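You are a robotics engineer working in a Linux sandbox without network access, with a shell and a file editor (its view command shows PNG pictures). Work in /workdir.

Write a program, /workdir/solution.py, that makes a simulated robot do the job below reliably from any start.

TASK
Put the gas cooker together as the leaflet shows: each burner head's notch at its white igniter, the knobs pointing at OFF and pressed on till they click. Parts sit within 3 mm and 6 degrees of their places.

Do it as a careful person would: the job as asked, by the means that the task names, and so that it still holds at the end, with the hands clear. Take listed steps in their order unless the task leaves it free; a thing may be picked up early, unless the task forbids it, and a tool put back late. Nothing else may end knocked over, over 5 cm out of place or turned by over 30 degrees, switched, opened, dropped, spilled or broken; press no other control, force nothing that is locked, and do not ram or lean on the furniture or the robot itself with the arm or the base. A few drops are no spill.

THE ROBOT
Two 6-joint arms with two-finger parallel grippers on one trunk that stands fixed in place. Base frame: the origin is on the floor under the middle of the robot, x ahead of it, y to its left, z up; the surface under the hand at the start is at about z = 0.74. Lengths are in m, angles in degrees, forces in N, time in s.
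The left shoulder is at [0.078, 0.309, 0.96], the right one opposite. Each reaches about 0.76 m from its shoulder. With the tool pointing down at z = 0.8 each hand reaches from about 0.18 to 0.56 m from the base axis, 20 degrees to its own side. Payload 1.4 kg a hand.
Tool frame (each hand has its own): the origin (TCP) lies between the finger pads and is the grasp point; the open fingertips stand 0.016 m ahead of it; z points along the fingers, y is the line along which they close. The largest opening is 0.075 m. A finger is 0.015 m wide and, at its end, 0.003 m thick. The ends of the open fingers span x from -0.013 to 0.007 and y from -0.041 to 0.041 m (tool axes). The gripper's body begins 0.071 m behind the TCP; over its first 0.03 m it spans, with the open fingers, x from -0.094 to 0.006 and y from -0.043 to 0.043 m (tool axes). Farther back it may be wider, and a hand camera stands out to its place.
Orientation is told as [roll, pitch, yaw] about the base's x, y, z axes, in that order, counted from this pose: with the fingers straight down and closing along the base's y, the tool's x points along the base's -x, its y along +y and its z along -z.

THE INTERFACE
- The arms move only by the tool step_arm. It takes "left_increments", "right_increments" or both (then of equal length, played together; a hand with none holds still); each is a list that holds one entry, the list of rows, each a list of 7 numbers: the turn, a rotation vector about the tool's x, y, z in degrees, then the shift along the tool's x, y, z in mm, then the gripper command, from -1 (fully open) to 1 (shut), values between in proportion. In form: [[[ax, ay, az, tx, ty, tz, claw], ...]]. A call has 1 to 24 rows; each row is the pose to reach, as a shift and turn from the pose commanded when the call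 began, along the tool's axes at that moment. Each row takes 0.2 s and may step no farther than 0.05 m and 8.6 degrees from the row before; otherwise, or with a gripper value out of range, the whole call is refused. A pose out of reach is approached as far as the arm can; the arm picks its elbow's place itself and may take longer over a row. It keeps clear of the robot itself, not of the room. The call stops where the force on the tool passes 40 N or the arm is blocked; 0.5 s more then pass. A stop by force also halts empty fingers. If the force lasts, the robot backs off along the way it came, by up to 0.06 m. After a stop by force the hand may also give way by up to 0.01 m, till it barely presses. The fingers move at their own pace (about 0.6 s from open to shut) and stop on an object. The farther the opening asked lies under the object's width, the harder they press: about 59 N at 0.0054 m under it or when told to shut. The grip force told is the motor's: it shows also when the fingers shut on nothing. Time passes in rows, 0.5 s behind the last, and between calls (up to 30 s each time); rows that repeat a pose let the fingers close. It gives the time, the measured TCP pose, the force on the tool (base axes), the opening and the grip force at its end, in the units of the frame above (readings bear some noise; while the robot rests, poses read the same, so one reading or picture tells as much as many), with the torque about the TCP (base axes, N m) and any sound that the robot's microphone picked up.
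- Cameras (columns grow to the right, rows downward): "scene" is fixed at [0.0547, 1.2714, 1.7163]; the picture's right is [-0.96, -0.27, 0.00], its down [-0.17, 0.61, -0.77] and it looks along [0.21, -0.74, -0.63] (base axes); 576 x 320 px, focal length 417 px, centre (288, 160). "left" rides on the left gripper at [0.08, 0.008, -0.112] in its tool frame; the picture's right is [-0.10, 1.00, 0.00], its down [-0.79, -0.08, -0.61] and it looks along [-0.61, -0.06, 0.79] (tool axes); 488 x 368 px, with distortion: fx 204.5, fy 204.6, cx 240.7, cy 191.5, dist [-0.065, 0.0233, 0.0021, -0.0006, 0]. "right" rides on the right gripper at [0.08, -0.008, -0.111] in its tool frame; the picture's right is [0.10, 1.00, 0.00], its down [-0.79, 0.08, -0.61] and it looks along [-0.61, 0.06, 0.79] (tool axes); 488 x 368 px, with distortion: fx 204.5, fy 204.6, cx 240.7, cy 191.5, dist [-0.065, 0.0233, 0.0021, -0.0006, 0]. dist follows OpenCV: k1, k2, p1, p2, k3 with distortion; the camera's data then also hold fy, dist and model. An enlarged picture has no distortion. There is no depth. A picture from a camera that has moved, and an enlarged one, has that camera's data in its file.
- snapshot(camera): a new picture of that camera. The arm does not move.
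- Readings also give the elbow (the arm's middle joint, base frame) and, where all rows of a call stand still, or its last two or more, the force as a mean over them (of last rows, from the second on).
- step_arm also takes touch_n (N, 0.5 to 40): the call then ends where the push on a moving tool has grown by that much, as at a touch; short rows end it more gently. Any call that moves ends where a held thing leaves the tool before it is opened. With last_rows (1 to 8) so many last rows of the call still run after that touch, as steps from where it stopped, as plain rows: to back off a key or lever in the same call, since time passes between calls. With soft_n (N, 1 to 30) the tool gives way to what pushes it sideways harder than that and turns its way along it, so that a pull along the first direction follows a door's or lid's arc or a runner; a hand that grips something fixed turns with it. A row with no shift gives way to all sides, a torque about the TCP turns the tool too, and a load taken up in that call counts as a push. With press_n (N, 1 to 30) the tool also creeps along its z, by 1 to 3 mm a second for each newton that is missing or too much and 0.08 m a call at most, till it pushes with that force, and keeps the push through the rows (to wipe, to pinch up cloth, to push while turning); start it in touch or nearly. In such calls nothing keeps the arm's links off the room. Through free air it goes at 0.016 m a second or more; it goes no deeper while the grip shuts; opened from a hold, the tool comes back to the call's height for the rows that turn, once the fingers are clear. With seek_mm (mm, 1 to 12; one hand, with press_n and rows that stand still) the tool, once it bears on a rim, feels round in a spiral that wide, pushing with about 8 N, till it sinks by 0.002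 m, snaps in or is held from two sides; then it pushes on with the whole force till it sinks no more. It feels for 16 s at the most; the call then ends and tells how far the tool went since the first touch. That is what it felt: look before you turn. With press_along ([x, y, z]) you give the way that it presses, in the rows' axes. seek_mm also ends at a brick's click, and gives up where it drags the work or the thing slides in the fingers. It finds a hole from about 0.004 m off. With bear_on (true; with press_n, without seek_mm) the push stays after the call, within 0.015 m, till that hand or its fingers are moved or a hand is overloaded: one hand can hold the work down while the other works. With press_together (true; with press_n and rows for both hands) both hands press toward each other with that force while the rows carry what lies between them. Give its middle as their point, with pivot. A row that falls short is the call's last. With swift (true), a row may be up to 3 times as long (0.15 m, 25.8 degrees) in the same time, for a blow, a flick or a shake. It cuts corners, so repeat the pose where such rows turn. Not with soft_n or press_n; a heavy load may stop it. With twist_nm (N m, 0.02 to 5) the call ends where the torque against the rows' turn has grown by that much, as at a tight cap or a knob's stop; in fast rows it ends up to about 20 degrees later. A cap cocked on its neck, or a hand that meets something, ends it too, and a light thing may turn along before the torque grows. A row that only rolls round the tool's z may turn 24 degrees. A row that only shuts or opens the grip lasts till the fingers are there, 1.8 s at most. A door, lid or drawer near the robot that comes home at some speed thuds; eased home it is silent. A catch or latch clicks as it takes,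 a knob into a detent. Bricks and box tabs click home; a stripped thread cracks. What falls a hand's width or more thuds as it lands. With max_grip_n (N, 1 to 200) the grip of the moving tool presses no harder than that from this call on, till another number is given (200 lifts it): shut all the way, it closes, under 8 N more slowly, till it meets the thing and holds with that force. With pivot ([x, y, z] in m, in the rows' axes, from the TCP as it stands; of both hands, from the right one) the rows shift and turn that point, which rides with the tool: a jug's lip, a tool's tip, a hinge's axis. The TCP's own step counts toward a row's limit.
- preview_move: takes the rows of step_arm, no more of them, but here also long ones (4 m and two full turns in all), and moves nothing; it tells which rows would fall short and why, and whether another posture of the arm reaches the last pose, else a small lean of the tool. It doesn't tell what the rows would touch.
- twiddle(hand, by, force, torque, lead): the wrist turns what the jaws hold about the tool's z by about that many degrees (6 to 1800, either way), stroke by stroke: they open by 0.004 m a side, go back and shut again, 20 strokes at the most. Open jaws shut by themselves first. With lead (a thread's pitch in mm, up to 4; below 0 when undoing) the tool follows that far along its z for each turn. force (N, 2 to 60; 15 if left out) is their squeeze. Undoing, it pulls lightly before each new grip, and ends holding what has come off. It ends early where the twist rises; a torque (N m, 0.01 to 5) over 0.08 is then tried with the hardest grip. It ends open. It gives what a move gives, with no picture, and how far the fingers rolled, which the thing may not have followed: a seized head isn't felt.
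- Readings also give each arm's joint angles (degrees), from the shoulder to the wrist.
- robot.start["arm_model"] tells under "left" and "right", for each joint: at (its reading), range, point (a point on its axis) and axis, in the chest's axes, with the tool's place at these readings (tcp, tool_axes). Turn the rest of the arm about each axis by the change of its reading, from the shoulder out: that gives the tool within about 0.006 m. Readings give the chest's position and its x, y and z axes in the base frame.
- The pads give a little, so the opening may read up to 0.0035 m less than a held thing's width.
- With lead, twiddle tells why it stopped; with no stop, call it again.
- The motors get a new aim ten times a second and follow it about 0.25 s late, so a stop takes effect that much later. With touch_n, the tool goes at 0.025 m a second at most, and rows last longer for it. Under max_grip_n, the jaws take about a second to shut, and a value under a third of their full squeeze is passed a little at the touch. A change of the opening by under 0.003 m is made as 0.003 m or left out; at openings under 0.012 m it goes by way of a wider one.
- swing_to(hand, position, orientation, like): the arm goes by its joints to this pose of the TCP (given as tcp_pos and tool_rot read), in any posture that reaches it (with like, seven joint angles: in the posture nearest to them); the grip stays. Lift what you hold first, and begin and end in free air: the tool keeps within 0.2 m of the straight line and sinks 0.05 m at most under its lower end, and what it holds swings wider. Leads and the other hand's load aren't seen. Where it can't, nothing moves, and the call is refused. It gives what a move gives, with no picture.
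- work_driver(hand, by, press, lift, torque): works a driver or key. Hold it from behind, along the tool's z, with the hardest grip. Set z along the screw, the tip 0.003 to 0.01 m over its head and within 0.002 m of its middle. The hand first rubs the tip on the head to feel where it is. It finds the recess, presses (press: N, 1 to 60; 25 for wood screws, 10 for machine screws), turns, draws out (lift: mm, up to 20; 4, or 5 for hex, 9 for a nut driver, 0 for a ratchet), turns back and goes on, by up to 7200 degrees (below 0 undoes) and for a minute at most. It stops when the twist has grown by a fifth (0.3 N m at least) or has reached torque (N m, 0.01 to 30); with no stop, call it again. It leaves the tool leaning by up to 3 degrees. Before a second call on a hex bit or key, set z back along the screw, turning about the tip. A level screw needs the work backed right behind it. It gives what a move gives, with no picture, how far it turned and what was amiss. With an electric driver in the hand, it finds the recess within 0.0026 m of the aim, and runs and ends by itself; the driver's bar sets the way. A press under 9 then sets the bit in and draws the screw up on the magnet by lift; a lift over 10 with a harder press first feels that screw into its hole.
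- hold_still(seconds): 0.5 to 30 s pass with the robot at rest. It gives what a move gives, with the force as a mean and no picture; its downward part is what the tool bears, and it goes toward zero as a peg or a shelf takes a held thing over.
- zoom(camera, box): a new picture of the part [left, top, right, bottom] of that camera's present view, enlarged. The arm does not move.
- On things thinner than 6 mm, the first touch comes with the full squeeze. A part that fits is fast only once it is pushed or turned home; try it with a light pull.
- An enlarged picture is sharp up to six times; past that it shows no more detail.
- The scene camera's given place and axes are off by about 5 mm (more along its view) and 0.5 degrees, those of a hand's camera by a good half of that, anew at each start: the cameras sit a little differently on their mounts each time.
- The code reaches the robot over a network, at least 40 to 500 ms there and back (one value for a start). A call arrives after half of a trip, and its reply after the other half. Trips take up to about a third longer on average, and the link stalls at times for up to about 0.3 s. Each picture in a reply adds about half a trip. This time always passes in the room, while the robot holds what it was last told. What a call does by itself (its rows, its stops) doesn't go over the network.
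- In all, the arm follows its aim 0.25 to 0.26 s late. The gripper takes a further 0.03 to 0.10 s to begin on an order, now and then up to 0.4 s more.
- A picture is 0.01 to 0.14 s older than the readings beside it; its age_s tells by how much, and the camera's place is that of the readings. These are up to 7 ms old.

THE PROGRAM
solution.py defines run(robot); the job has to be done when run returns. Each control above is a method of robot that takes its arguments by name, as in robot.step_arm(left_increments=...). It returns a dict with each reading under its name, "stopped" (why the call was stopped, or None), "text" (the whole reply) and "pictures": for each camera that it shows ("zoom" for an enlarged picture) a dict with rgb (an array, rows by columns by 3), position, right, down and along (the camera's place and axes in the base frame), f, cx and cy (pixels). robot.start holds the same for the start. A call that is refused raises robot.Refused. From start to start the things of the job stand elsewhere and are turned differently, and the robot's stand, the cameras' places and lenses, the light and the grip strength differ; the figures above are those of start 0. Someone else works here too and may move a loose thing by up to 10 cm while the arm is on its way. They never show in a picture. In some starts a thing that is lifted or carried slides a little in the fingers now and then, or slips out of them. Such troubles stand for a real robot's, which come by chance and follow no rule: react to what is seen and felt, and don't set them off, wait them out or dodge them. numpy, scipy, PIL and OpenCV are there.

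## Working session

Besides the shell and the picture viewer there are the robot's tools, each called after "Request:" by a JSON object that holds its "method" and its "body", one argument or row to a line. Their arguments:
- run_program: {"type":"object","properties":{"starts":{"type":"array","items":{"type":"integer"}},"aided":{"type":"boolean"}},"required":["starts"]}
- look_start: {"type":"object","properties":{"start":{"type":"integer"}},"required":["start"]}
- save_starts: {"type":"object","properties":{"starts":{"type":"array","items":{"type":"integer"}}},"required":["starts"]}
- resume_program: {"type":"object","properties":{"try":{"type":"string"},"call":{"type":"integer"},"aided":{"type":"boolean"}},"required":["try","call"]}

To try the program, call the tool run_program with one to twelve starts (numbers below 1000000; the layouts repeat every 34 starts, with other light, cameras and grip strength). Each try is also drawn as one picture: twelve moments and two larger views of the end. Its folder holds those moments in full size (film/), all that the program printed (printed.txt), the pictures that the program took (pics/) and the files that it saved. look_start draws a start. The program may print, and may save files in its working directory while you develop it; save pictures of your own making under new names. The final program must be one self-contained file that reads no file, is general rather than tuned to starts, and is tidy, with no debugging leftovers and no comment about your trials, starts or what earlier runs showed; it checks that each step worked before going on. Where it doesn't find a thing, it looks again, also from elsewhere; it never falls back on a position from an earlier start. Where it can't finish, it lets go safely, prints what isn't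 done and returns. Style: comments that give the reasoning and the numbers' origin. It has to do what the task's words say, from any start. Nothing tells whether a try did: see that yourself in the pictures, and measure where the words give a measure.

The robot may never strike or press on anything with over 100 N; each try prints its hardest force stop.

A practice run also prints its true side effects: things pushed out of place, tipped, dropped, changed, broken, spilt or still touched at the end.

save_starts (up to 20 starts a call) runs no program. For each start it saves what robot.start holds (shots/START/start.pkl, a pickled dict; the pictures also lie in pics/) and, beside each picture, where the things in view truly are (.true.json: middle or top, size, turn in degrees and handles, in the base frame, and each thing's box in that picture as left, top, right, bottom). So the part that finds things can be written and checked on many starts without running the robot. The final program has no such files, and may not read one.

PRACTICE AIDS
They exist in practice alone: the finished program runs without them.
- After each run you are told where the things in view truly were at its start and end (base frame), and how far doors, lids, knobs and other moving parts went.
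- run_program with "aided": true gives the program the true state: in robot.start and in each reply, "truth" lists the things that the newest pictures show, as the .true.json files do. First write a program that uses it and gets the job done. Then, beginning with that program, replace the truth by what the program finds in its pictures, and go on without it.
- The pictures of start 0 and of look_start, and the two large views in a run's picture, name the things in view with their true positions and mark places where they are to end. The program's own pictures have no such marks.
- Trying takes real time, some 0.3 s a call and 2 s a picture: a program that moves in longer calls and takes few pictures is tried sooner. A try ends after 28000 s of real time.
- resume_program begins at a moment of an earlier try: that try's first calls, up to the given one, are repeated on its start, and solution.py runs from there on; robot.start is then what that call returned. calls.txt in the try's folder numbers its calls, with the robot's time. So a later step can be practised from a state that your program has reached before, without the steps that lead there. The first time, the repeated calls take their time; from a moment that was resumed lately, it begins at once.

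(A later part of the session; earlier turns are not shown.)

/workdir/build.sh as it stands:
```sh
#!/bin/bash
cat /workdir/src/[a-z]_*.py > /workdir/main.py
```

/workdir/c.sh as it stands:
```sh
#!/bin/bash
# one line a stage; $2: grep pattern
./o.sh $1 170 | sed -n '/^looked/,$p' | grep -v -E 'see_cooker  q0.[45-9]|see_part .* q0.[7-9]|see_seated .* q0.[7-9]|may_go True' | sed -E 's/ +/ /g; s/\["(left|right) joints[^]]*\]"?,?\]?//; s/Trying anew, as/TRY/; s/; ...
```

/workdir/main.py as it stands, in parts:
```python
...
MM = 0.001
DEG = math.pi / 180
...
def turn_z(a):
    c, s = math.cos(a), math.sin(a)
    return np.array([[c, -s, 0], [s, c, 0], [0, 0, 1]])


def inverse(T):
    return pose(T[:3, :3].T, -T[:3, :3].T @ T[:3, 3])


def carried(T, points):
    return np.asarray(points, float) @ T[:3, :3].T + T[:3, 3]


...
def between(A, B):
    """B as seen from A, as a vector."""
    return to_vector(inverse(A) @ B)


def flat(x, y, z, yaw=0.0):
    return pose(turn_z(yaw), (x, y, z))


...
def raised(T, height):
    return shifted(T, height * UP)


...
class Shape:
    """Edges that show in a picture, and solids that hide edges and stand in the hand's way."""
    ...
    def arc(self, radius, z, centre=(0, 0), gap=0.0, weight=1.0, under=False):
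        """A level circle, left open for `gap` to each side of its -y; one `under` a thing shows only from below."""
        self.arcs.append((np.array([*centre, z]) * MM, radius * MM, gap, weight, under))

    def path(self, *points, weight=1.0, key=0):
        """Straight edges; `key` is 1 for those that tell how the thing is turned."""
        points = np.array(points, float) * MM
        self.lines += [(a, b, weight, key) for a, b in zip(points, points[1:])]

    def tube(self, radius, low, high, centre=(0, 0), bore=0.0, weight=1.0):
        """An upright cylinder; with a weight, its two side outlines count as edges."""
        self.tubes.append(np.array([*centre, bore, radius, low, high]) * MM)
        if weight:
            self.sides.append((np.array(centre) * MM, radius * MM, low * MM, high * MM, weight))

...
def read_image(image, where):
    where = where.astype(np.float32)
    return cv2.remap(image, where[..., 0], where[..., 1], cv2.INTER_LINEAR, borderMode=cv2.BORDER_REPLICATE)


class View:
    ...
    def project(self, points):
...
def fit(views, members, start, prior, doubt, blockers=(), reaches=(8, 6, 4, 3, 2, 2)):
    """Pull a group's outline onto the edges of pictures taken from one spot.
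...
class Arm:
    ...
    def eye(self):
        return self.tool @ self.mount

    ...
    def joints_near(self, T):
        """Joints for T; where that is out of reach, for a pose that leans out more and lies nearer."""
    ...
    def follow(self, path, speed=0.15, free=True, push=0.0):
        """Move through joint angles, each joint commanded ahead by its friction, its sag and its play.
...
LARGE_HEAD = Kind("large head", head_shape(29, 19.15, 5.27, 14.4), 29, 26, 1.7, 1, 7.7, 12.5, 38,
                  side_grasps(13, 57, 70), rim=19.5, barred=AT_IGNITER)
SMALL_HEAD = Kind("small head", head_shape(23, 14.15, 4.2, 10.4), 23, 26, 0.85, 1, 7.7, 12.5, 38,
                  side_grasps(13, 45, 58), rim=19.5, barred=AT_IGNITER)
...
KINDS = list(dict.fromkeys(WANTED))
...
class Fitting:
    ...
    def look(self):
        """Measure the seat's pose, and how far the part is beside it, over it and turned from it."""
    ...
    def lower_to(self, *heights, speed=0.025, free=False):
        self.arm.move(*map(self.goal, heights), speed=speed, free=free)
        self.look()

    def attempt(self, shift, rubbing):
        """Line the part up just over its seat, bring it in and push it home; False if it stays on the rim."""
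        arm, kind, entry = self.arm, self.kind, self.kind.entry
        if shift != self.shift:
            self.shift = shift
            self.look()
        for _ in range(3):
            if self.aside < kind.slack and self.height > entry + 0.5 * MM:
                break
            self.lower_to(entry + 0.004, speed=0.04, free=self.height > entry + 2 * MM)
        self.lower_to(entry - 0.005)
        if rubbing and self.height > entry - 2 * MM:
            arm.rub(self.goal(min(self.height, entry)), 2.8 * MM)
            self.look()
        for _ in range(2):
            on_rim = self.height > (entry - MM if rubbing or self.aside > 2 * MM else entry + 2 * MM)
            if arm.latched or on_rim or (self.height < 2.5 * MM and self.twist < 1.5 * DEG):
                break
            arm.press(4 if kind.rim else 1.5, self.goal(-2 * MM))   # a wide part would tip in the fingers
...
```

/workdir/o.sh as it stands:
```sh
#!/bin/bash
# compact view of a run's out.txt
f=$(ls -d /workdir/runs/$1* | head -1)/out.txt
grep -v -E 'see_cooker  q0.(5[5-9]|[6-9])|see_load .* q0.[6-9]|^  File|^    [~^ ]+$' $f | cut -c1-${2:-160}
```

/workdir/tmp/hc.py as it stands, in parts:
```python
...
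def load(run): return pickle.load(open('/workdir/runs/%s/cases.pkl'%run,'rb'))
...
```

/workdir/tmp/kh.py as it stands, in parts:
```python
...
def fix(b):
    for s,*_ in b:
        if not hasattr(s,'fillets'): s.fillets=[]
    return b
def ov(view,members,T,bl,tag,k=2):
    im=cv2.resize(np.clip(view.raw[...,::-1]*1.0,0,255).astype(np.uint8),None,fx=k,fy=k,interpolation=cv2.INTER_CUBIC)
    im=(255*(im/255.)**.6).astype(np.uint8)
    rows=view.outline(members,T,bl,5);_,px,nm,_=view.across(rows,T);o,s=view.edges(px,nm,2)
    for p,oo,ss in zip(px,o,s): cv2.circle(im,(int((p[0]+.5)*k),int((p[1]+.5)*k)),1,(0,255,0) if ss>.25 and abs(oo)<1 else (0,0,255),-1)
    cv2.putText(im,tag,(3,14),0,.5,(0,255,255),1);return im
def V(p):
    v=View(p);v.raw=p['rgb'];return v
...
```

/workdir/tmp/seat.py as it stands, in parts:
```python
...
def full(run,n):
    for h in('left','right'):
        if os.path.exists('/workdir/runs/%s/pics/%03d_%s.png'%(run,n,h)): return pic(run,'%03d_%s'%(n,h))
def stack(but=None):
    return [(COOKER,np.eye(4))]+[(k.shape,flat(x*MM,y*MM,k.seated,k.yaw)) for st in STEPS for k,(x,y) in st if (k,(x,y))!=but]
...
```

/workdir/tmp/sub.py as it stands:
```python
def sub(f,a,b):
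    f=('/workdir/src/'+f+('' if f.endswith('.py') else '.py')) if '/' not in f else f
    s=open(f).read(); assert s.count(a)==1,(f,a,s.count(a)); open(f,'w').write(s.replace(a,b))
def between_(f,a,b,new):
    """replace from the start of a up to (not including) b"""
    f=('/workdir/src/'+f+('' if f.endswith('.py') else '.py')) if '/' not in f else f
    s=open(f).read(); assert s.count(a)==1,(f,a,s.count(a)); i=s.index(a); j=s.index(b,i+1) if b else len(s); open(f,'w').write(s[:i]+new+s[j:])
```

```bash
cd /workdir && cat src/f_world.py; cat harness.py
```

```text
# ---------------------------------------------------------------- what is where

COOKER = cooker_shape()
DIAL = add_dial(Shape(), mark_weight=2)                 # the mark stays out of the knob's shadow
CORNERS = [(x * HALF_X * MM, y * HALF_Y * MM, 0) for x in (-1, 1) for y in (-1, 1)]


def fixed_shapes():
    """The table, and the robot's platform, mast and shoulders with the margin that the arms keep from them."""
    table, body = Shape(), Shape()
    table.box((-500, -1500, 0), (1500, 1500, TABLE / MM))
    body.box((-200, -444, 798), (163, 444, 868))
    body.box((-200, -80, 868), (60, 80, 1600))
    for y in (-300, 300):
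        body.box((0, y - 50, 868), (130, y + 50, 1010))
    return table, body


TABLE_TOP, BODY = fixed_shapes()
LEAFLET = Shape()                                       # room left for the leaflet that leans behind the cooker
LEAFLET.solid([(x, y, z) for y in (-290, 290) for x, z in ((160, -62), (450, -62), (290, 220), (450, 220))])


class World:
    """The things, and a Kalman filter for both arms' errors and the cooker's x, y and yaw."""

    def __init__(self, robot):
        self.state = np.zeros(21)
        arm_doubt = [*np.array([1, 2, 2.5, 3, 1, 1.5]) * DEG, 3 * MM, 3 * MM, 3 * MM]
        self.covariance = np.diag(np.array(2 * arm_doubt + [0, 0, 0]) ** 2)
        self.arms = Arm(robot, "left", self.state[:9]), Arm(robot, "right", self.state[9:18])
        self.cooker_known = False
        self.parts = []
        self.losses = []                                # the points where parts were lost, the latest last
        self.phantoms = []                              # those where a tumbled part failed a second look
        self.shaken = False                             # whether something may have hit the parts that are on
        self.ground = None                              # lines round the part of the table that is known to be there
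        self.sides, self.walls = [0.0, 0.0], None
        for arm in self.arms:
            self.widen([arm.foot, *carried(arm.tool, hand_points(OPEN))])

    def widen(self, points):
        """A wall may stand beside the table: the hands go at most 9 cm beyond what is known to be there."""
        y = np.array(points)[:, 1]
        self.sides = [min(self.sides[0], y.min() - 0.09), max(self.sides[1], y.max() + 0.09)]
        self.walls = Shape()
        for side, far in zip(self.sides, (-3000, 3000)):
            self.walls.box((-3000, side / MM, 0), (3000, far, 3000))

    @property
    def cooker(self):
        return flat(self.state[18], self.state[19], HOB, self.state[20])

    def put_cooker(self, T):
        """Start the cooker's place anew."""
        self.state[18:] = *T[:2, 3], yaw_of(T)
        self.covariance[18:], self.covariance[:, 18:] = 0, 0
        self.covariance[18:, 18:] = np.diag([0.1, 0.1, 0.3]) ** 2
        self.cooker_known = True
        self.widen(carried(T, CORNERS))

    def other(self, arm):
        return self.arms[arm is self.arms[0]]

    def parking(self, arm):
        """The tool's pose high up at the arm's own side, out of the other arm's way."""
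        y = np.clip(math.copysign(0.4, arm.foot[1]), self.sides[0] + 0.1, self.sides[1] - 0.1)
        azimuth = math.asin((y - arm.foot[1]) / 0.25)
        return pose(hand_down(azimuth), (arm.foot[0] + 0.25 * math.cos(azimuth), y, HIGH_UP))

    def nearest_arm(self, point):
        return min(self.arms, key=lambda arm: np.linalg.norm(point - arm.foot))

    def over_cooker(self, points, margin=0.0):
        return (np.abs(carried(inverse(self.cooker), points)[..., :2]) - margin < (HALF_X * MM, HALF_Y * MM)).all(-1)

    def loose(self):
        return [p for p in self.parts if p.seat is None and p.held is None]

    def seated(self):
        return [p for p in self.parts if p.seat is not None]

    def where(self, part):
        return part.place if part.seat is None else self.cooker @ part.seat

    def lose(self, part, doubted=False):
        """Forget a part that is not where it was, or perhaps never was there; it has to be looked for anew."""
        self.parts.remove(part)
        self.losses.append(carried(part.place, part.kind.height / 2 * UP))
        self.shaken |= self.over_cooker(self.losses[-1], part.kind.radius)
        if doubted and part.place[2, 3] != TABLE:
            self.phantoms.append(self.losses[-1])

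    def misleads(self, point, eye):
        """Whether what looks like a fallen part there was no part before, or is rather a drawing on the leaflet."""
        if not self.losses:
            return False
        beyond = point + np.linspace(0, 0.3, 7)[:, None] * (point - eye)
        beyond = beyond[np.cumsum(COOKER.gaps(carried(inverse(self.cooker), beyond)) < 0) == 0]
        drawn = (LEAFLET.gaps(beyond - self.cooker[:3, 3]) < 0.01).any()
        return count_near(self.phantoms, point) > 1 or (drawn and count_near(self.true_losses(), point, 0.15) == 0)

    def true_losses(self):
        return [point for point in self.losses if not count_near(self.phantoms, point, MM)]

    def over(self, part):
        """The parts that were put on the same burner after this one."""
        return [p for p in self.seated() if KINDS.index(p.kind) > KINDS.index(part.kind)
                and np.linalg.norm((p.home - part.home)[:2, 3]) < 0.01]

    def unseat(self, part, found):
        """A part is not home but at `found` on the cooker, or gone.  It and all that is over it count as loose."""
        part.seat = part.seat if found is None else found
        for p in [part, *self.over(part)]:
            p.place, p.seat = self.where(p), None
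        if found is None:
            self.lose(part)

    def note_ground(self):
        """Wherever things stand, and between them, there is table."""
        points = np.vstack([carried(self.cooker, CORNERS)] + [carried(p.place, p.kind.points) for p in self.parts])
        self.ground = ConvexHull(points[:, :2]).equations
        self.widen(points)

    def assembly(self, but=None):
        """The cooker with the parts that are on it."""
        return [(COOKER, np.eye(4))] + [(p.kind.shape, p.seat) for p in self.seated() if p is not but]

    def things(self, but=()):
        found = [(p.kind.shape, self.where(p)) for p in self.parts if p.held is None and p not in but]
        return found + [(COOKER, self.cooker)] * self.cooker_known

    def obstacles(self, but=()):
        found = self.things(but) + [(BODY, np.eye(4)), (self.walls, np.eye(4))]
        if self.cooker_known:
            found.append((LEAFLET, pose(position=self.cooker[:3, 3])))
        return [(shape, inverse(T)) for shape, T in found]

    def blockers(self, arm, things=()):
        """What may hide edges from this hand's camera."""
        back, tool = inverse(arm.eye), inverse(arm.mount)
        found = [(hand_shape(arm.width), tool, 1.5 * MM)] + [(shape, back @ T, 2 * MM) for shape, T in things]
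        found.append((BODY, back, 5 * MM))
        if arm.load:
            found.append((arm.load.kind.shape, tool @ arm.load.held, 1.5 * MM))
        return found

    def learn(self, arm, seen, level=None):
        """Correct the arm's errors by a sighting of the cooker, or of a part that lies at `level`."""
        covariance = 4 * seen.covariance                # neighbouring edge points err alike
        if level is not None:
            covariance += np.diag([0.05, 0.05, 0, 0, 0, 0.5]) ** 2

        def miss():
            return between(arm.eye, (self.cooker if level is None else level) @ inverse(seen.place))

        residual, rate = miss(), np.zeros((6, len(self.state)))
        for i in range(len(self.state)):
            self.state[i] += 1e-5
            rate[:, i] = (residual - miss()) * 1e5
            self.state[i] -= 1e-5
        R, p = seen.place[:3, :3], seen.place[:3, 3]
        spread = np.block([[R, np.cross(p, R.T).T], [0 * R, R]])
        # The joints' sag, which the filter leaves out, amounts to about 1 mm and 0.35 degrees.
        noise = spread @ covariance @ spread.T + np.diag([MM] * 3 + [0.35 * DEG] * 3) ** 2
        total = rate @ self.covariance @ rate.T + noise
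        if residual @ np.linalg.solve(total, residual) > 50:
            return False
        gain = self.covariance @ rate.T @ np.linalg.inv(total)
        self.state += gain @ residual
        self.covariance -= gain @ rate @ self.covariance
        return True

    def doubt(self, arm):
        """How far the camera's direction may still be off."""
        first = 9 * self.arms.index(arm)
        pitch = self.covariance[first + 1:first + 4, first + 1:first + 4].sum()
        return math.sqrt(pitch + self.covariance[first + 4, first + 4] + (0.5 * DEG) ** 2)


def count_near(points, point, reach=0.025):
    return sum(np.linalg.norm((other - point)[:2]) < reach for other in points)


def in_sight(part, eye):
    """The share of a loose part that the robot's platform leaves visible to a camera at this pose."""
    return 1 - BODY.hides(carried(part.place, part.kind.points), eye[:3, 3], 5 * MM).mean()


def clearance(points, obstacles):
    """The least distance of each set of points (the last two axes) from the obstacles."""
    every = points.reshape(-1, 3)
    gaps = np.full(len(every), 1.0)
    for shape, back in obstacles:
        gaps = np.minimum(gaps, shape.gaps(carried(back, every)))
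    return gaps.reshape(points.shape[:-1]).min(-1)


"""Dev-only: logs every fit with an overlay picture."""
import sys,pickle,time,inspect,os
sys.path[:0]=['/workdir','/workdir/tmp']
import main
from main import *
np.set_printoptions(precision=2,suppress=True,linewidth=200)
NAMES={'burner tray':TRAY,'large burner head':LARGE_HEAD,'small burner head':SMALL_HEAD,'brass flame ring':RING,'large burner cap':LARGE_CAP,'small burner cap':SMALL_CAP,'pan support':SUPPORT,'control knob':KNOB}
LOG=[];N=[0];LAST=[None]
def v6(x): return '[%.1f %.1f %.1f|%.1f %.1f %.1f]'%(*(x[:3]/MM),*(x[3:]/DEG))
_init=View.__init__
def init(self,p): _init(self,p);self.pic={k:v for k,v in p.items()}
View.__init__=init
def overlay(view,members,T,blockers,name):
    im=cv2.resize(np.ascontiguousarray(view.pic['rgb'][...,::-1]),None,fx=1,fy=1)
    rows=view.outline(members,T,blockers,6)
    if len(rows):
        _,px,nm,_=view.across(rows,T);o,s=view.edges(px,nm,2)
        for p,oo,ss in zip(px,o,s): im[int(p[1]+.5),int(p[0]+.5)]=(0,255,0) if ss>.25 and abs(oo)<1 else (0,0,255)
    cv2.putText(im,name,(3,12),0,.45,(0,255,255),1)
    os.makedirs('ov',exist_ok=True);cv2.imwrite('ov/%s.png'%name.split()[0],im)
depth=[0]
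def wrap(fn,name):
    def f(*a,**k):
        depth[0]+=1
        try: s=fn(*a,**k)
        finally: depth[0]-=1
        if depth[0]==0:
            b=inspect.signature(fn).bind(*a,**k);b.apply_defaults();A=b.arguments
            views=A.get('views') or [A['view']];members=A.get('members') or A['kind'].members
            who=sys._getframe(1).f_code.co_name;N[0]+=1
            tag='%03d_%s %s q%.2f k%.2f'%(N[0],who,A['kind'].name if 'kind' in A else '',s.quality,s.keyed)
            if not (who in('see_cooker','see_dial') and name=='search' and s.quality>.55) and who not in QUIET: print('    ',tag,v6(between(A['prior'],s.place)))
            overlay(views[-1],members,s.place,A['blockers'],tag)
            LOG.append(dict(n=N[0],who=who,kind=A['kind'].name if 'kind' in A else None,pics=[v.pic for v in views],place=s.place,prior=A['prior'],members=members,blockers=A['blockers'],quality=s.quality,keyed=s.keyed,cov=s.covariance,doubt=A['doubt'],
               arms=[dict(q=a.q.copy(),play=a.play,mount=a.mount,eye=a.eye,width=a.width) for a in LAST[0].arms] if LAST[0] else None,cooker=LAST[0].cooker))
        return s
    return f
QUIET=set()
for n in('fit','search','locate'): setattr(main,n,wrap(getattr(main,n),n))
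_w=World.__init__
def winit(self,robot): _w(self,robot);LAST[0]=self
World.__init__=winit
_note=Arm.note
def note(self,reply):
    _note(self,reply)
    t=reply.get('text','')
    extra=[l for l in t.split('\n') if l and not l.startswith(('time:','left_','right_','chest'))]
    if hasattr(self,'lens') and (reply.get('stopped') or 'out of reach' in t or 'leant' in t or any(w in t.lower() for w in('click','thud','crack','sound','heard'))): print('    !!',reply.get('time'),reply.get('stopped'),[e[:200] for e in extra])
Arm.note=note
_send=Arm.send
def send(self,aims,**k):
    r=_send(self,aims,**k);lag=(aims[-1]-self.q)/DEG
    if np.abs(lag).max()>2.2 and not k: print('    lag',lag,'q',self.q/DEG,[l[:300] for l in self.reply['text'].split('\n') if l and not l.startswith(('time:','left_','right_','chest'))])
    return r
Arm.send=send
MOVES=[]
_follow=Arm.follow
def follow(self,path,speed=.15,free=True,push=0.0):
    q0=self.q.copy() ;lag=self.lag.copy();_follow(self,path,speed,free,push)
    MOVES.append(dict(arm=self.name,q0=q0,path=np.array(path),aim=self.aim,q=self.q.copy(),play=self.play,lag=lag,free=free,load=self.load.kind.name if self.load else None,speed=speed,n=N[0]))
Arm.follow=follow
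def truth_parts(world,robot):
    T=robot.start['truth']
    world.parts=[Part(NAMES[t['name']],flat(*t['centre'][:2],TABLE,t['yaw']*DEG+NAMES[t['name']].yaw)) for t in T if t['name'] in NAMES]
    world.note_ground()
def compare(world,robot):
    T=[t for t in robot.start.get('truth',[]) if t['name'] in NAMES]
    o=[]
    for p in world.parts:
        c=[t for t in T if NAMES[t['name']] is p.kind]
        if c:
            t=min(c,key=lambda t:np.linalg.norm(p.place[:2,3]-t['centre'][:2]));d=(p.place[:2,3]-t['centre'][:2])/MM
            o.append('%s %.0f,%.0f'%(p.kind.name,*d)+(' %.0f'%(((yaw_of(p.place)-p.kind.yaw)/DEG-t['yaw']+180/p.kind.folds)%(360/p.kind.folds)-180/p.kind.folds) if p.kind.folds else ''))
    print('SURVEY',len(world.parts),'; '.join(o))
CASES=[];TRUTH=[None];PIC=[None]
def freeze(world):
    return dict(state=world.state.copy(),cov=world.covariance.copy(),sides=list(world.sides),ground=world.ground,parts=[(q.kind.name,q.place,q.seat,q.held,q.home) for q in world.parts],
        arms=[dict(q=a.q.copy(),play=a.play,mount=a.mount,width=a.width,opening=a.opening) for a in world.arms])
def true_of(kinds):
    return ['%s %s t%.0f'%(NAMES[t['name']].name,t['centre'],t.get('tilt',-1)) for t in TRUTH[0] or [] if NAMES.get(t['name']) in kinds]
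_pic=Arm.picture
def pic(self,*a,**k):
    v=_pic(self,*a,**k);PIC[0]=v.pic;return v
Arm.picture=pic
_cand=Eyes.candidates
def cand(self,arm,target,least):
    fr=freeze(self.world);t0=time.process_time();r=_cand(self,arm,target,least)
    if self.world.ground is not None:
        CASES.append(dict(what='cand',world=fr,arm=arm.name,args=(target,least),pic=PIC[0],truth=TRUTH[0],n=N[0]))
        print('  tile',arm.name,target,' '.join('%s:%.2f@%.2f,%.2f,%.2f'%(c[1].name.replace(' ','_'),c[0],*c[2]) for c in r[:4]),len(r),'cpu %.0f'%(time.process_time()-t0),'TRUE',true_of(self.missing()))
    return r
Eyes.candidates=cand
_id=Eyes.identify
def ident(self,arm,guess,where):
    n=len(LOG);m=len(self.world.parts);fr=freeze(self.world);_id(self,arm,guess,where);new=self.world.parts[-1] if len(self.world.parts)>m else None
    if self.world.ground is not None:
        CASES.append(dict(what='id',world=fr,arm=arm.name,args=(guess.name,where),pic=PIC[0],truth=TRUTH[0],n=n+1))
        ls=sorted([l for l in LOG[n:] if l['kind']],key=lambda l:-l['quality'])[:3]
        print('    id',guess.name,where,' '.join('%d %s:%.2f/%.2f/t%.0f'%(l['n'],l['kind'].replace(' ','_'),l['quality'],l['keyed'],tilt_of(arm.eye@l['place'])/DEG) for l in ls),'->',
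              '%s %s tilt %.0f'%(new.kind.name,carried(new.place,new.kind.height/2*UP).round(3).tolist(),tilt_of(new.place)/DEG) if new else None)
Eyes.identify=ident
QUIET.update({'set_mount','scan_for_cooker','identify','<dictcomp>','<listcomp>','look_for_new'})
U=np.array([MM]*3+[DEG]*3);SEAT=[None];PLANS=[]
def around(cls,name,before=None,after=None):
    fn=getattr(cls,name)
    def f(*a,**k):
        if before: before(*a,**k)
        r=fn(*a,**k)
        if after: after(r,*a,**k)
        return r
    setattr(cls,name,f)
def now(): return max(a.reply['time'] for a in LAST[0].arms)
def plan_after(p,w,part,seat):
    PLANS.append(dict(world=freeze(w),part=w.parts.index(part),seat=seat));pickle.dump(PLANS,open('plans.pkl','wb'))
    if p.arm is None: return print(part.kind.name,'NO PLAN')
    print(part.kind.name,p.arm.name,'cost %.1f lean %.0f span %.0f swing %.0f'%(p.cost,math.acos(-p.grasp.tool(part.place)[2,2])/DEG,p.grasp.span/MM,yaw_of(p.grasp.swing)/DEG),'from',part.place[:3,3].round(3).tolist(),'tilt %.0f'%(tilt_of(part.place)/DEG),'via %s'%p.spot[:2,3] if p.spot is not None else 'ASIDE' if p.seat is None else '','t=%.0f'%now())
around(main,'make_plan',after=plan_after)
def pick_after(r,job,part,arm,g):
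    print('   held',v6(between(inverse(g.place),part.held)),'width %.1f'%(arm.width/MM)) if r else print('   NOT THERE')
around(Job,'pick',after=pick_after)
around(Arm,'hold',before=lambda a,p: p and print('   at',v6(between(p.grasp.place,inverse(p.held)))))
around(Arm,'may_go',after=lambda r,*a: print('   may_go',r))
around(Job,'put_on',before=lambda j,a,s: SEAT.__setitem__(0,s))
around(Arm,'hold',before=lambda a,p: p is None and print('   release',a.load.kind.name,a.load.place[:3,3].round(3).tolist(),'tilt %.0f'%(tilt_of(a.load.place)/DEG),'lean %.0f'%(math.acos(-a.tool[2,2])/DEG)) if p is None and (a.load.seat is None) else None)
around(Job,'put_down',before=lambda j,a,s=None: SEAT.__setitem__(0,None))
around(Job,'inspect',before=lambda j: print('INSPECT t=%.0f'%now()))
DROP=dict(p=0.0);DROPPED=set();RNG=[None]
_travel=main.travel
def travel(world,arm,goal):
    # practice only: let the part go on the way, to get parts that lie anyhow
    part=arm.load
    if part and SEAT[0] is not None and sys._getframe(1).f_code.co_name=='put_on':
        key=(part.kind.name,round(SEAT[0][0,3],2));rng=RNG[0]
        if key not in DROPPED:
            DROPPED.add(key)
            if rng.random()<DROP['p']*(1 if part.kind.rim else .6):
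                rest(world,world.other(arm));way=find_way(world,arm,goal)
                arm.follow(way[:max(2,int(len(way)*rng.choice([.15,.25,.5,.8,.95])))],.15)
                if part.kind.rim and rng.random()<DROP.get('tilt',.6):
                    with suppress(Trouble):
                        T=raised(arm.tool,.02);lean=math.asin(T[2,0]);a=(rng.uniform(35,75)*DEG)*(-1 if lean<-.3 else 1 if lean>.2 else rng.choice([-1,1]))
                        for k in (1,.7,.4):
                            G=T@pose(turn_y(k*a))
                            if arm.joints(G) is not None and clearance(carried(G,hand_points(OPEN)),world.obstacles()+[(TABLE_TOP,np.eye(4))])>.01:
                                arm.follow([arm.joints(T),arm.joints(G)],.15);break
                print('   TEST DROP',(arm.tool@part.held)[:3,3].round(3).tolist(),'tilt %.0f'%(tilt_of(arm.tool@part.held)/DEG))
                arm.set_fingers(OPEN);arm.follow(arm.line(arm.tool,raised(arm.tool,.01)))
                raise Trouble('test: the held thing left the tool')
    _travel(world,arm,goal)
main.travel=travel
class Spy:
    def __init__(self,r): self._r=r
    def __getattr__(self,k):
        v=getattr(self._r,k)
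        if k not in('zoom','snapshot'): return v
        def f(**a):
            r=v(**a);TRUTH[0]=r.get('truth');return r
        return f
def miss(r,f):
    print('   miss',v6(between(shifted(f.home,-f.shift*turn_z(math.atan2(f.arm.eye[1,2],f.arm.eye[0,2]))[:,0]),f.arm.tool@f.arm.load.held)),*(['d%.1f,%.1f,%.1f'%tuple(f.offset/MM)] if f.kind is KNOB else []))
around(Fitting,'look',after=miss)
around(Eyes,'see_seated',after=lambda r,e,a,p: print('   SEATED',p.kind.name,None if r is None else v6(between(p.seat,r))))
around(Arm,'press',before=lambda a,f,g: print('   press',f))
around(Arm,'rub',before=lambda *a: print('   rub'))
around(Job,'look_round',after=lambda r,j: (compare(j.world,j.eyes.robot),print('looked t=%.0f'%now())))
def logged(body):
    def run(robot):
        out=open('out.txt','w',buffering=1);old=sys.stdout;sys.stdout=out;t0=time.time()
        RNG[0]=np.random.default_rng(int(abs(sum(robot.start['left_joint angles']))*1000)+DROP.get('seed',0))
        try: body(Spy(robot))
        except BaseException:
            import traceback;traceback.print_exc(file=out);print('EXC',traceback.format_exc()[-300:],file=old)
        finally:
            print('real %.0fs'%(time.time()-t0));sys.stdout=old;print(*[l[:110] for l in open('out.txt').read().split('\n') if re.match(r'Trying anew, as (?!test)|Stopped|Not put|The cooker|real',l)][-6:],sep='\n');pickle.dump(LOG,open('log.pkl','wb'));pickle.dump(MOVES,open('moves.pkl','wb'));pickle.dump(CASES,open('cases.pkl','wb'))
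    return run
def flip(job,kind,tilt):
    """practice only: turn a wide part over on the table"""
    w=job.world;best=(np.inf,)
    for part in [p for p in w.loose() if p.kind is kind]:
        for arm in w.arms:
            costs=grasp_costs(w,arm,part,part.place,taking=True);spots=free_spots(w,part,arm,[arm])[:4]
            for v,step in enumerate(costs.argmin(0)):
                if not costs[step,v]<best[0]: continue
                g=kind.grasps[v].turned(step);r=g.place[:3,3]*(1,1,0);axis=np.cross(r/np.linalg.norm(r),UP)
                ly=kind.lying(turn(tilt*DEG*axis))
                if tilt_of(ly@g.place)<108*DEG: continue
                for s in spots:
                    P=[pose(position=s)@Z@ly for Z in TURNS];c=reach_costs(w,arm,part,[(g,p) for p in P])+costs[step,v]+RNG[0].random(36)
                    if c.min()<best[0]: best=(c.min(),part,arm,g,P[c.argmin()])
    if len(best)==1: return print('NO FLIP')
    _,part,arm,g,P=best;print('FLIP',kind.name,tilt,arm.name,'cost %.1f'%best[0],P[:3,3].round(3))
    if not job.pick(part,arm,g): return
    main.travel(w,arm,raised(P,.02)@inverse(part.held));arm.move(arm.load_to(raised(P,-2*MM)),speed=.04,free=False)
    part.place,part.held=arm.tool@part.held,None;arm.hold(None);arm.set_fingers(.04)
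    arm.follow([arm.joints_near(arm.tool@pose(position=(0,0,-k*.02))) for k in range(1,6)],.08,False);w.lose(part)
def flips(robot,todo):
    job=Job(robot);job.look_round();w=job.world
    for kind,tilt in todo:
        try: flip(job,kind,tilt)
        except Trouble as t: print('flip trouble',t)
        for _ in range(7):
            try:
                for arm in w.arms: job.recover(arm)
                if job.eyes.missing(): job.hunt()
                bad=[p for p in w.loose() if tilt_of(p.place)>10*DEG]
                if not bad: print('RIGHT t=%.0f'%now(),true_of([kind]));break
                job.carry(bad[0],None)
            except Trouble as t: print('Trying anew, as',t)
            except Stuck as t: print('Stopped',t);return job.finish()
    job.finish()
```

```bash
cd /workdir && ./c.sh 040_start176 "^small cap" 1800; python - <<'E'
import pickle
C=pickle.load(open('tmp/caps.pkl','rb'))
print(len(C)); 
for c in C[:6]: print(c['run'],c['n'],c['kind'],c['pic']['rgb'].shape,c['pic']['f'],c['place'][:3,3].round(3))
import collections
print(collections.Counter(c['kind'] for c in C))
print(sorted(set(c['run'] for c in C)))
E
```

```text
small cap left cost 2.1 lean 34 span 46 from [0.339, 0.141, 0.74] t=358 at [1.6 -0.6 0.2|-0.2 0.3 -0.1] held [0.2 -0.2 1.9|-0.9 -0.1 -0.1] width 45.8 lag [ 0.32 1.03 -2.62 0.98 -0.38 0.34] q [-13.5 56.9 47. 39.7 1.1 7.8] 267_see_cooker q0.37 k0.53 [-0.1 0.1 -0.0|0.0 -0.1 -0.0] [-0.2 0.1 29.1|0.5 0.3 -0.2] [-1.5 0.3 4.0|2.6 6.0 0.0] [-0.8 0.8 2.8|0.4 0.6 0.1] [-1.3 0.5 3.1|0.3 0.8 -0.0] [-0.8 1.0 3.9|0.5 0.5 0.0] [0.2 0.2 2.8|0.2 0.2 0.1] press 4 [0.2 0.1 1.2|-0.1 -0.5 0.1] SEATED small cap [1.7 -0.7 0.0|0.1 -0.0 0.0]
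137
035_start113 196 flame ring (372, 488, 3) 771.4 [-0.003 -0.047  0.162]
035_start113 217 small cap (372, 488, 3) 847.9 [-0.003 -0.053  0.169]
035_start113 238 large cap (372, 488, 3) 730.6 [-0.003 -0.058  0.158]
035_start113 358 small cap (372, 488, 3) 859.4 [ 0.001 -0.069  0.178]
035_start113 361 large cap (372, 488, 3) 786.0 [ 0.005 -0.072  0.169]
035_start113 414 small cap (372, 488, 3) 877.1 [ 0.002 -0.069  0.18 ]
Counter({'small cap': 56, 'large cap': 55, 'flame ring': 26})
['035_start113', '035_start115', '035_start120', '035_start125', '035_start131', '035_start132', '035_start134', '035_start135', '035_start141', '035_start144', '039_start149', '039_start153', '039_start159', '039_start161', '040_start169', '040_start170', '040_start171', '040_start172', '040_start173', '040_start174', '040_start175', '040_start176', '040_start177', '040_start178', '040_start179', '040_start180']
```

```bash
cd /workdir && export PYTHONPATH=$PYTHONPATH:tmp && cat > tmp/e66.py <<'E'
from sub import *
sub('i_job','''            self.lower_to(entry + 0.004, speed=0.04, free=self.height > entry + 2 * MM)
''','''            if self.height < entry + 0.5 * MM:          # it may be in touch, and would drag what is under it round
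                arm.follow([arm.joints_near(raised(arm.tool, entry + 0.014 - self.height))], 0.04)
                self.look()
            self.lower_to(entry + 0.004, speed=0.04, free=self.height > entry + 2 * MM)
''')
E
python tmp/e66.py && ./build.sh && cat > tmp/slots.py <<'E'
from kh import *
C=pickle.load(open('tmp/caps.pkl','rb'))
def slots(radius,pitch):
    s=Shape()
    s.tube(radius,13,26); s.arc(radius,13,gap=.19,weight=.5)
    for a in np.arange(20,341,pitch)*DEG:
        for x in(-.8,.8): s.path(*[turn_z(a)@(x,-radius,z) for z in(18.9,24.4)],key=1)
    return s
S={'small cap':(slots(23,20),SMALL_HEAD),'large cap':(slots(29,16),LARGE_HEAD),'flame ring':(slots(29,16),LARGE_HEAD)}
K={k.name:k for k in KINDS}
ims=[]
for c in C:
    shape,head=S[c['kind']];v=V(c['pic']);bl=fix(c['blockers'])
    T=c['place']@flat(0,0,head.seated-K[c['kind']].seated)
    bl=[b for b in bl if len(b[0].arcs)!=len(head.shape.arcs) or len(b[0].lines)!=len(head.shape.lines)]+[(K[c['kind']].shape,c['place'],-.3*MM)]
    r=[]
    for yaw in np.arange(-8,8.1,2)*DEG:
        P=T@flat(0,0,0,yaw)
        r.append(fit([v],[(shape,np.eye(4))],P,P,[.5*MM,.5*MM,.5*MM,.1*DEG,.1*DEG,3*DEG],bl,(4,3,2,2)))
    s=max(r,key=lambda s:s.keyed);d=between(T,s.place)
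    others=[x.keyed for x in r if abs(between(T,x.place)[5]-d[5])>2*DEG]
    print(c['run'],c['n'],c['kind'],'k%.2f/%.2f q%.2f len%.0f'%(s.keyed,max(others+[0]),s.quality,s.key_length),(d[:3]/MM).round(1),'%.1f'%(d[5]/DEG))
    if (c['run'],c['kind']) in(('040_start176','small cap'),('039_start149','large cap')): ims.append(ov(v,[(shape,np.eye(4))],s.place,bl,c['run']+' %d'%c['n']))
cv2.imwrite('tmp/m.png',np.vstack([np.hstack(ims[:2]),np.hstack(ims[2:4])]))
E
python tmp/slots.py > tmp/slots.txt; awk 'NR%3==0' tmp/slots.txt; grep -E "start176|start149" tmp/slots.txt
```

```text
035_start113 238 large cap k0.57/0.29 q0.43 len70 [0.1 0.3 0.1] -2.6
035_start113 414 small cap k0.71/0.44 q0.72 len54 [0.2 0.2 0.2] 0.0
035_start115 199 small cap k0.68/0.39 q0.74 len55 [ 0.3 -0.1  0.3] -0.6
035_start115 435 large cap k0.72/0.46 q0.74 len39 [ 0.3 -0.   0.2] -2.8
035_start120 246 small cap k0.65/0.44 q0.73 len98 [-0.3  0.5  0.1] -0.0
035_start120 384 small cap k0.57/0.42 q0.67 len69 [-0.1  0.4 -0.1] -0.6
035_start125 224 large cap k0.45/0.42 q0.40 len4 [ 0.3 -0.  -0. ] -2.7
035_start125 388 large cap k0.34/0.33 q0.27 len17 [ 0.2 -0.1  0. ] -7.0
035_start131 284 small cap k0.61/0.43 q0.71 len64 [ 0.2 -0.2  0.2] 9.6
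035_start132 233 flame ring k0.55/0.44 q0.91 len4 [0.1 0.1 0. ] -4.5
035_start134 239 flame ring k0.55/0.45 q0.66 len65 [-0.5  0.1  0.1] 4.4
035_start134 431 small cap k0.55/0.37 q0.43 len64 [-0.   0.1  0.1] 7.6
035_start135 182 large cap k0.52/0.35 q0.65 len41 [0.  0.1 0.1] -4.4
035_start135 310 large cap k0.44/0.32 q0.59 len37 [-0.   0.1  0. ] -4.3
035_start141 229 large cap k0.57/0.40 q0.49 len38 [-0.2  0.1  0. ] -0.1
035_start144 216 flame ring k0.51/0.45 q0.42 len8 [-0.   0.2  0. ] 3.3
035_start144 413 small cap k0.00/0.00 q0.58 len0 [ 0.2 -0.   0. ] -8.0
039_start149 199 flame ring k0.76/0.48 q0.71 len67 [0.4 0.1 0.2] -0.2
039_start149 258 small cap k0.66/0.39 q0.79 len47 [-0.   0.1  0.1] -0.2
039_start149 397 large cap k0.46/0.29 q0.40 len41 [-0.3 -0.2 -0. ] -1.5
039_start153 274 small cap k0.69/0.44 q0.75 len80 [-0.4  0.4  0.1] 0.5
039_start159 156 flame ring k0.51/0.50 q0.57 len104 [0.2 0.  0.3] 7.6
039_start159 336 small cap k0.46/0.28 q0.65 len35 [ 0.  -0.4  0.1] -9.0
039_start161 262 small cap k0.71/0.41 q0.83 len51 [ 0.2 -0.1  0.2] -9.4
039_start161 355 large cap k0.79/0.73 q0.81 len48 [0.3 0.3 0.3] -9.0
040_start169 171 flame ring k0.43/0.36 q0.56 len53 [ 0.2 -0.4  0.2] -6.1
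040_start169 374 small cap k0.60/0.40 q0.64 len48 [ 0.3 -0.2  0.2] -0.5
040_start170 183 large cap k0.42/0.37 q0.55 len69 [0.4 0.4 0.1] -4.1
040_start170 339 large cap k0.45/0.37 q0.39 len52 [ 0.1  0.1 -0. ] -4.7
040_start171 241 small cap k0.58/0.40 q0.67 len48 [ 0.1  0.5 -0. ] 9.8
040_start172 208 flame ring k0.48/0.48 q0.61 len90 [0.2 0.  0.3] -2.5
040_start172 387 small cap k0.76/0.47 q0.69 len62 [0.1 0.2 0.2] -0.7
040_start173 202 large cap k0.47/0.47 q0.52 len91 [ 0.  -0.6  0.3] -10.2
040_start173 390 large cap k0.44/0.43 q0.51 len70 [ 0.2 -0.7  0.3] 5.8
040_start174 205 small cap k0.59/0.40 q0.63 len50 [-0.2  0.2  0. ] 1.1
040_start175 207 flame ring k0.71/0.43 q0.79 len52 [0.4 0.2 0. ] 0.4
040_start175 442 small cap k0.49/0.32 q0.70 len38 [0.3 0.3 0.2] -0.0
040_start176 260 large cap k0.39/0.37 q0.35 len94 [-0.1  0.5 -0. ] -0.3
040_start176 427 large cap k0.45/0.36 q0.59 len92 [-0.9 -0.  -0.2] 6.3
040_start177 245 small cap k0.64/0.41 q0.67 len82 [-0.3 -0.2  0.4] -0.7
040_start178 208 flame ring k0.65/0.42 q0.70 len98 [-0.1 -0.3  0.4] -4.2
040_start178 436 small cap k0.06/0.05 q0.68 len6 [ 0.2 -0.   0. ] -2.1
040_start179 278 large cap k0.54/0.31 q0.58 len49 [0.6 0.4 0.3] 3.7
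040_start179 441 large cap k0.34/0.23 q0.28 len25 [ 0.  -0.2 -0. ] 3.2
040_start180 225 small cap k0.63/0.45 q0.72 len58 [ 0.2 -0.1  0.2] 9.5
039_start149 199 flame ring k0.76/0.48 q0.71 len67 [0.4 0.1 0.2] -0.2
039_start149 214 small cap k0.67/0.39 q0.77 len47 [-0.1  0.1  0.1] -0.2
039_start149 250 large cap k0.71/0.42 q0.72 len50 [-0.5 -0.5 -0.2] -1.6
039_start149 258 small cap k0.66/0.39 q0.79 len47 [-0.   0.1  0.1] -0.2
039_start149 261 large cap k0.65/0.37 q0.75 len43 [-0.6 -0.6 -0.2] -1.6
039_start149 394 small cap k0.67/0.40 q0.77 len47 [-0.   0.1  0.1] -0.3
039_start149 397 large cap k0.46/0.29 q0.40 len41 [-0.3 -0.2 -0. ] -1.5
040_start176 244 flame ring k0.43/0.43 q0.55 len105 [-0.1  0.5 -0. ] 7.9
040_start176 260 large cap k0.39/0.37 q0.35 len94 [-0.1  0.5 -0. ] -0.3
040_start176 288 small cap k0.63/0.44 q0.70 len105 [-0.5  0.4  0. ] 6.0
040_start176 423 small cap k0.66/0.40 q0.67 len74 [-0.6  0.3 -0.1] 5.6
040_start176 427 large cap k0.45/0.36 q0.59 len92 [-0.9 -0.  -0.2] 6.3
```

```bash
cd /workdir && export PYTHONPATH=$PYTHONPATH:tmp && cat > tmp/slots2.py <<'E'
from kh import *
C=pickle.load(open('tmp/caps.pkl','rb'))
K={k.name:k for k in KINDS}
out={23:[],29:[]}
for c in C:
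    head=SMALL_HEAD if c['kind']=='small cap' else LARGE_HEAD;r=head.radius
    v=V(c['pic']);T=c['place']@flat(0,0,head.seated-K[c['kind']].seated)
    a=np.arange(-180,180,.25)*DEG;z=np.linspace(.0235,.020,5)
    P=np.stack([r*np.sin(a)[None]+0*z[:,None],-r*np.cos(a)[None]+0*z[:,None],z[:,None]+0*a[None]],-1)
    eye=inverse(T)[:3,3];az=math.atan2(eye[0],-eye[1])
    im=read_image(v.image,v.project(carried(T,P))).mean(2)
    vis=np.cos(a-az)>.45
    im=im/ (cv2.blur(im,(80,1))+1)
    im=np.clip((im-.6)*320,0,255)*vis
    out[round(r/MM)].append((az,c['run'],im))
ims=[]
for r in out:
    rows=[im for az,run,im in sorted(out[r],key=lambda t:t[0])]
    ims.append(np.vstack(rows+[np.full((14,1440),255.)]))
im=cv2.cvtColor(np.vstack(ims).astype(np.uint8),cv2.COLOR_GRAY2BGR)
y=len(ims[0])-3
for d in range(-180,180,20): cv2.putText(im,str(d),((d+180)*4,y),0,.35,(0,0,255),1);im[y-10:y+3,(d+180)*4]=(255,0,0)
cv2.imwrite('tmp/m.png',im)
E
python tmp/slots2.py
```

```text
(no output)
```

View /workdir/tmp/m.png

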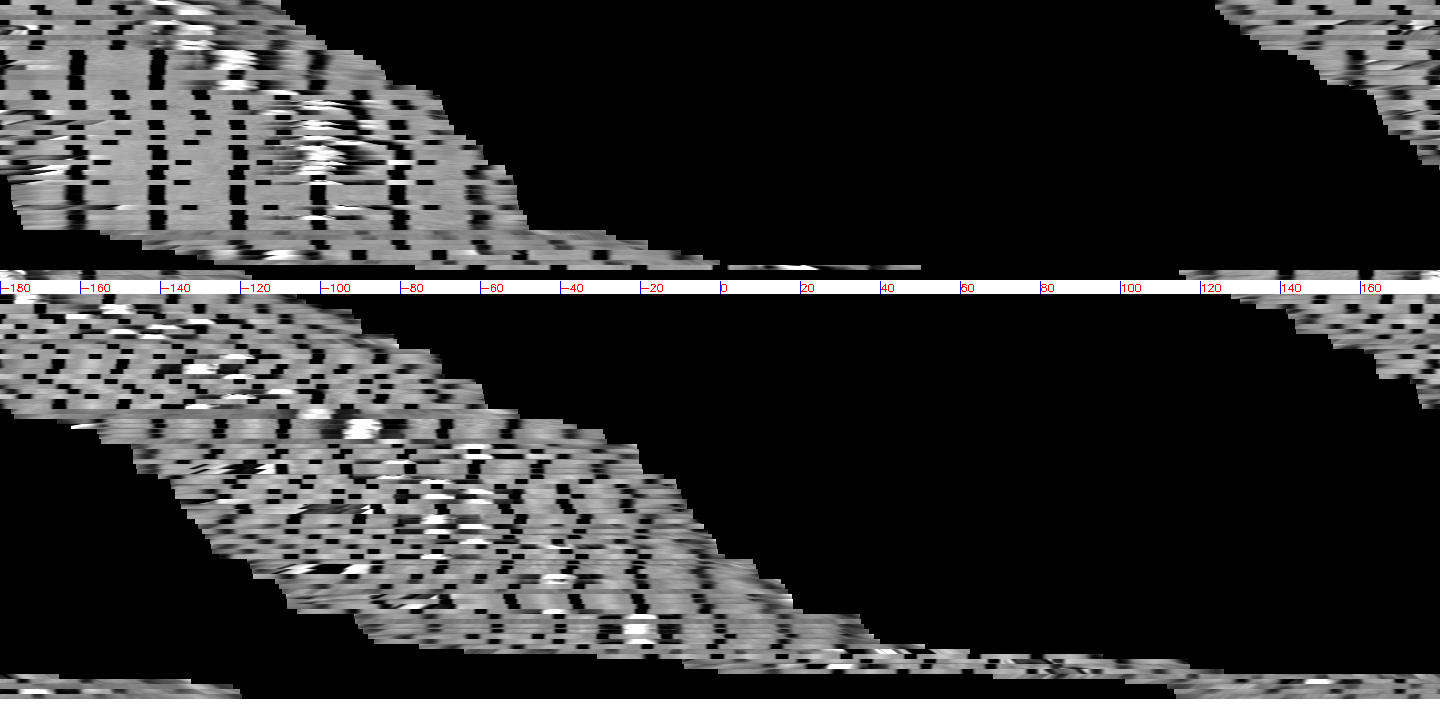

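```bash
cd /workdir && ./build.sh && cp main.py solution.py && python -c "import solution" && awk 'length>120' solution.py | wc -l && cp main.py tmp/main_v41.py && rm -rf tmp/src_v41 && cp -r src tmp/src_v41
```

```text
0
```

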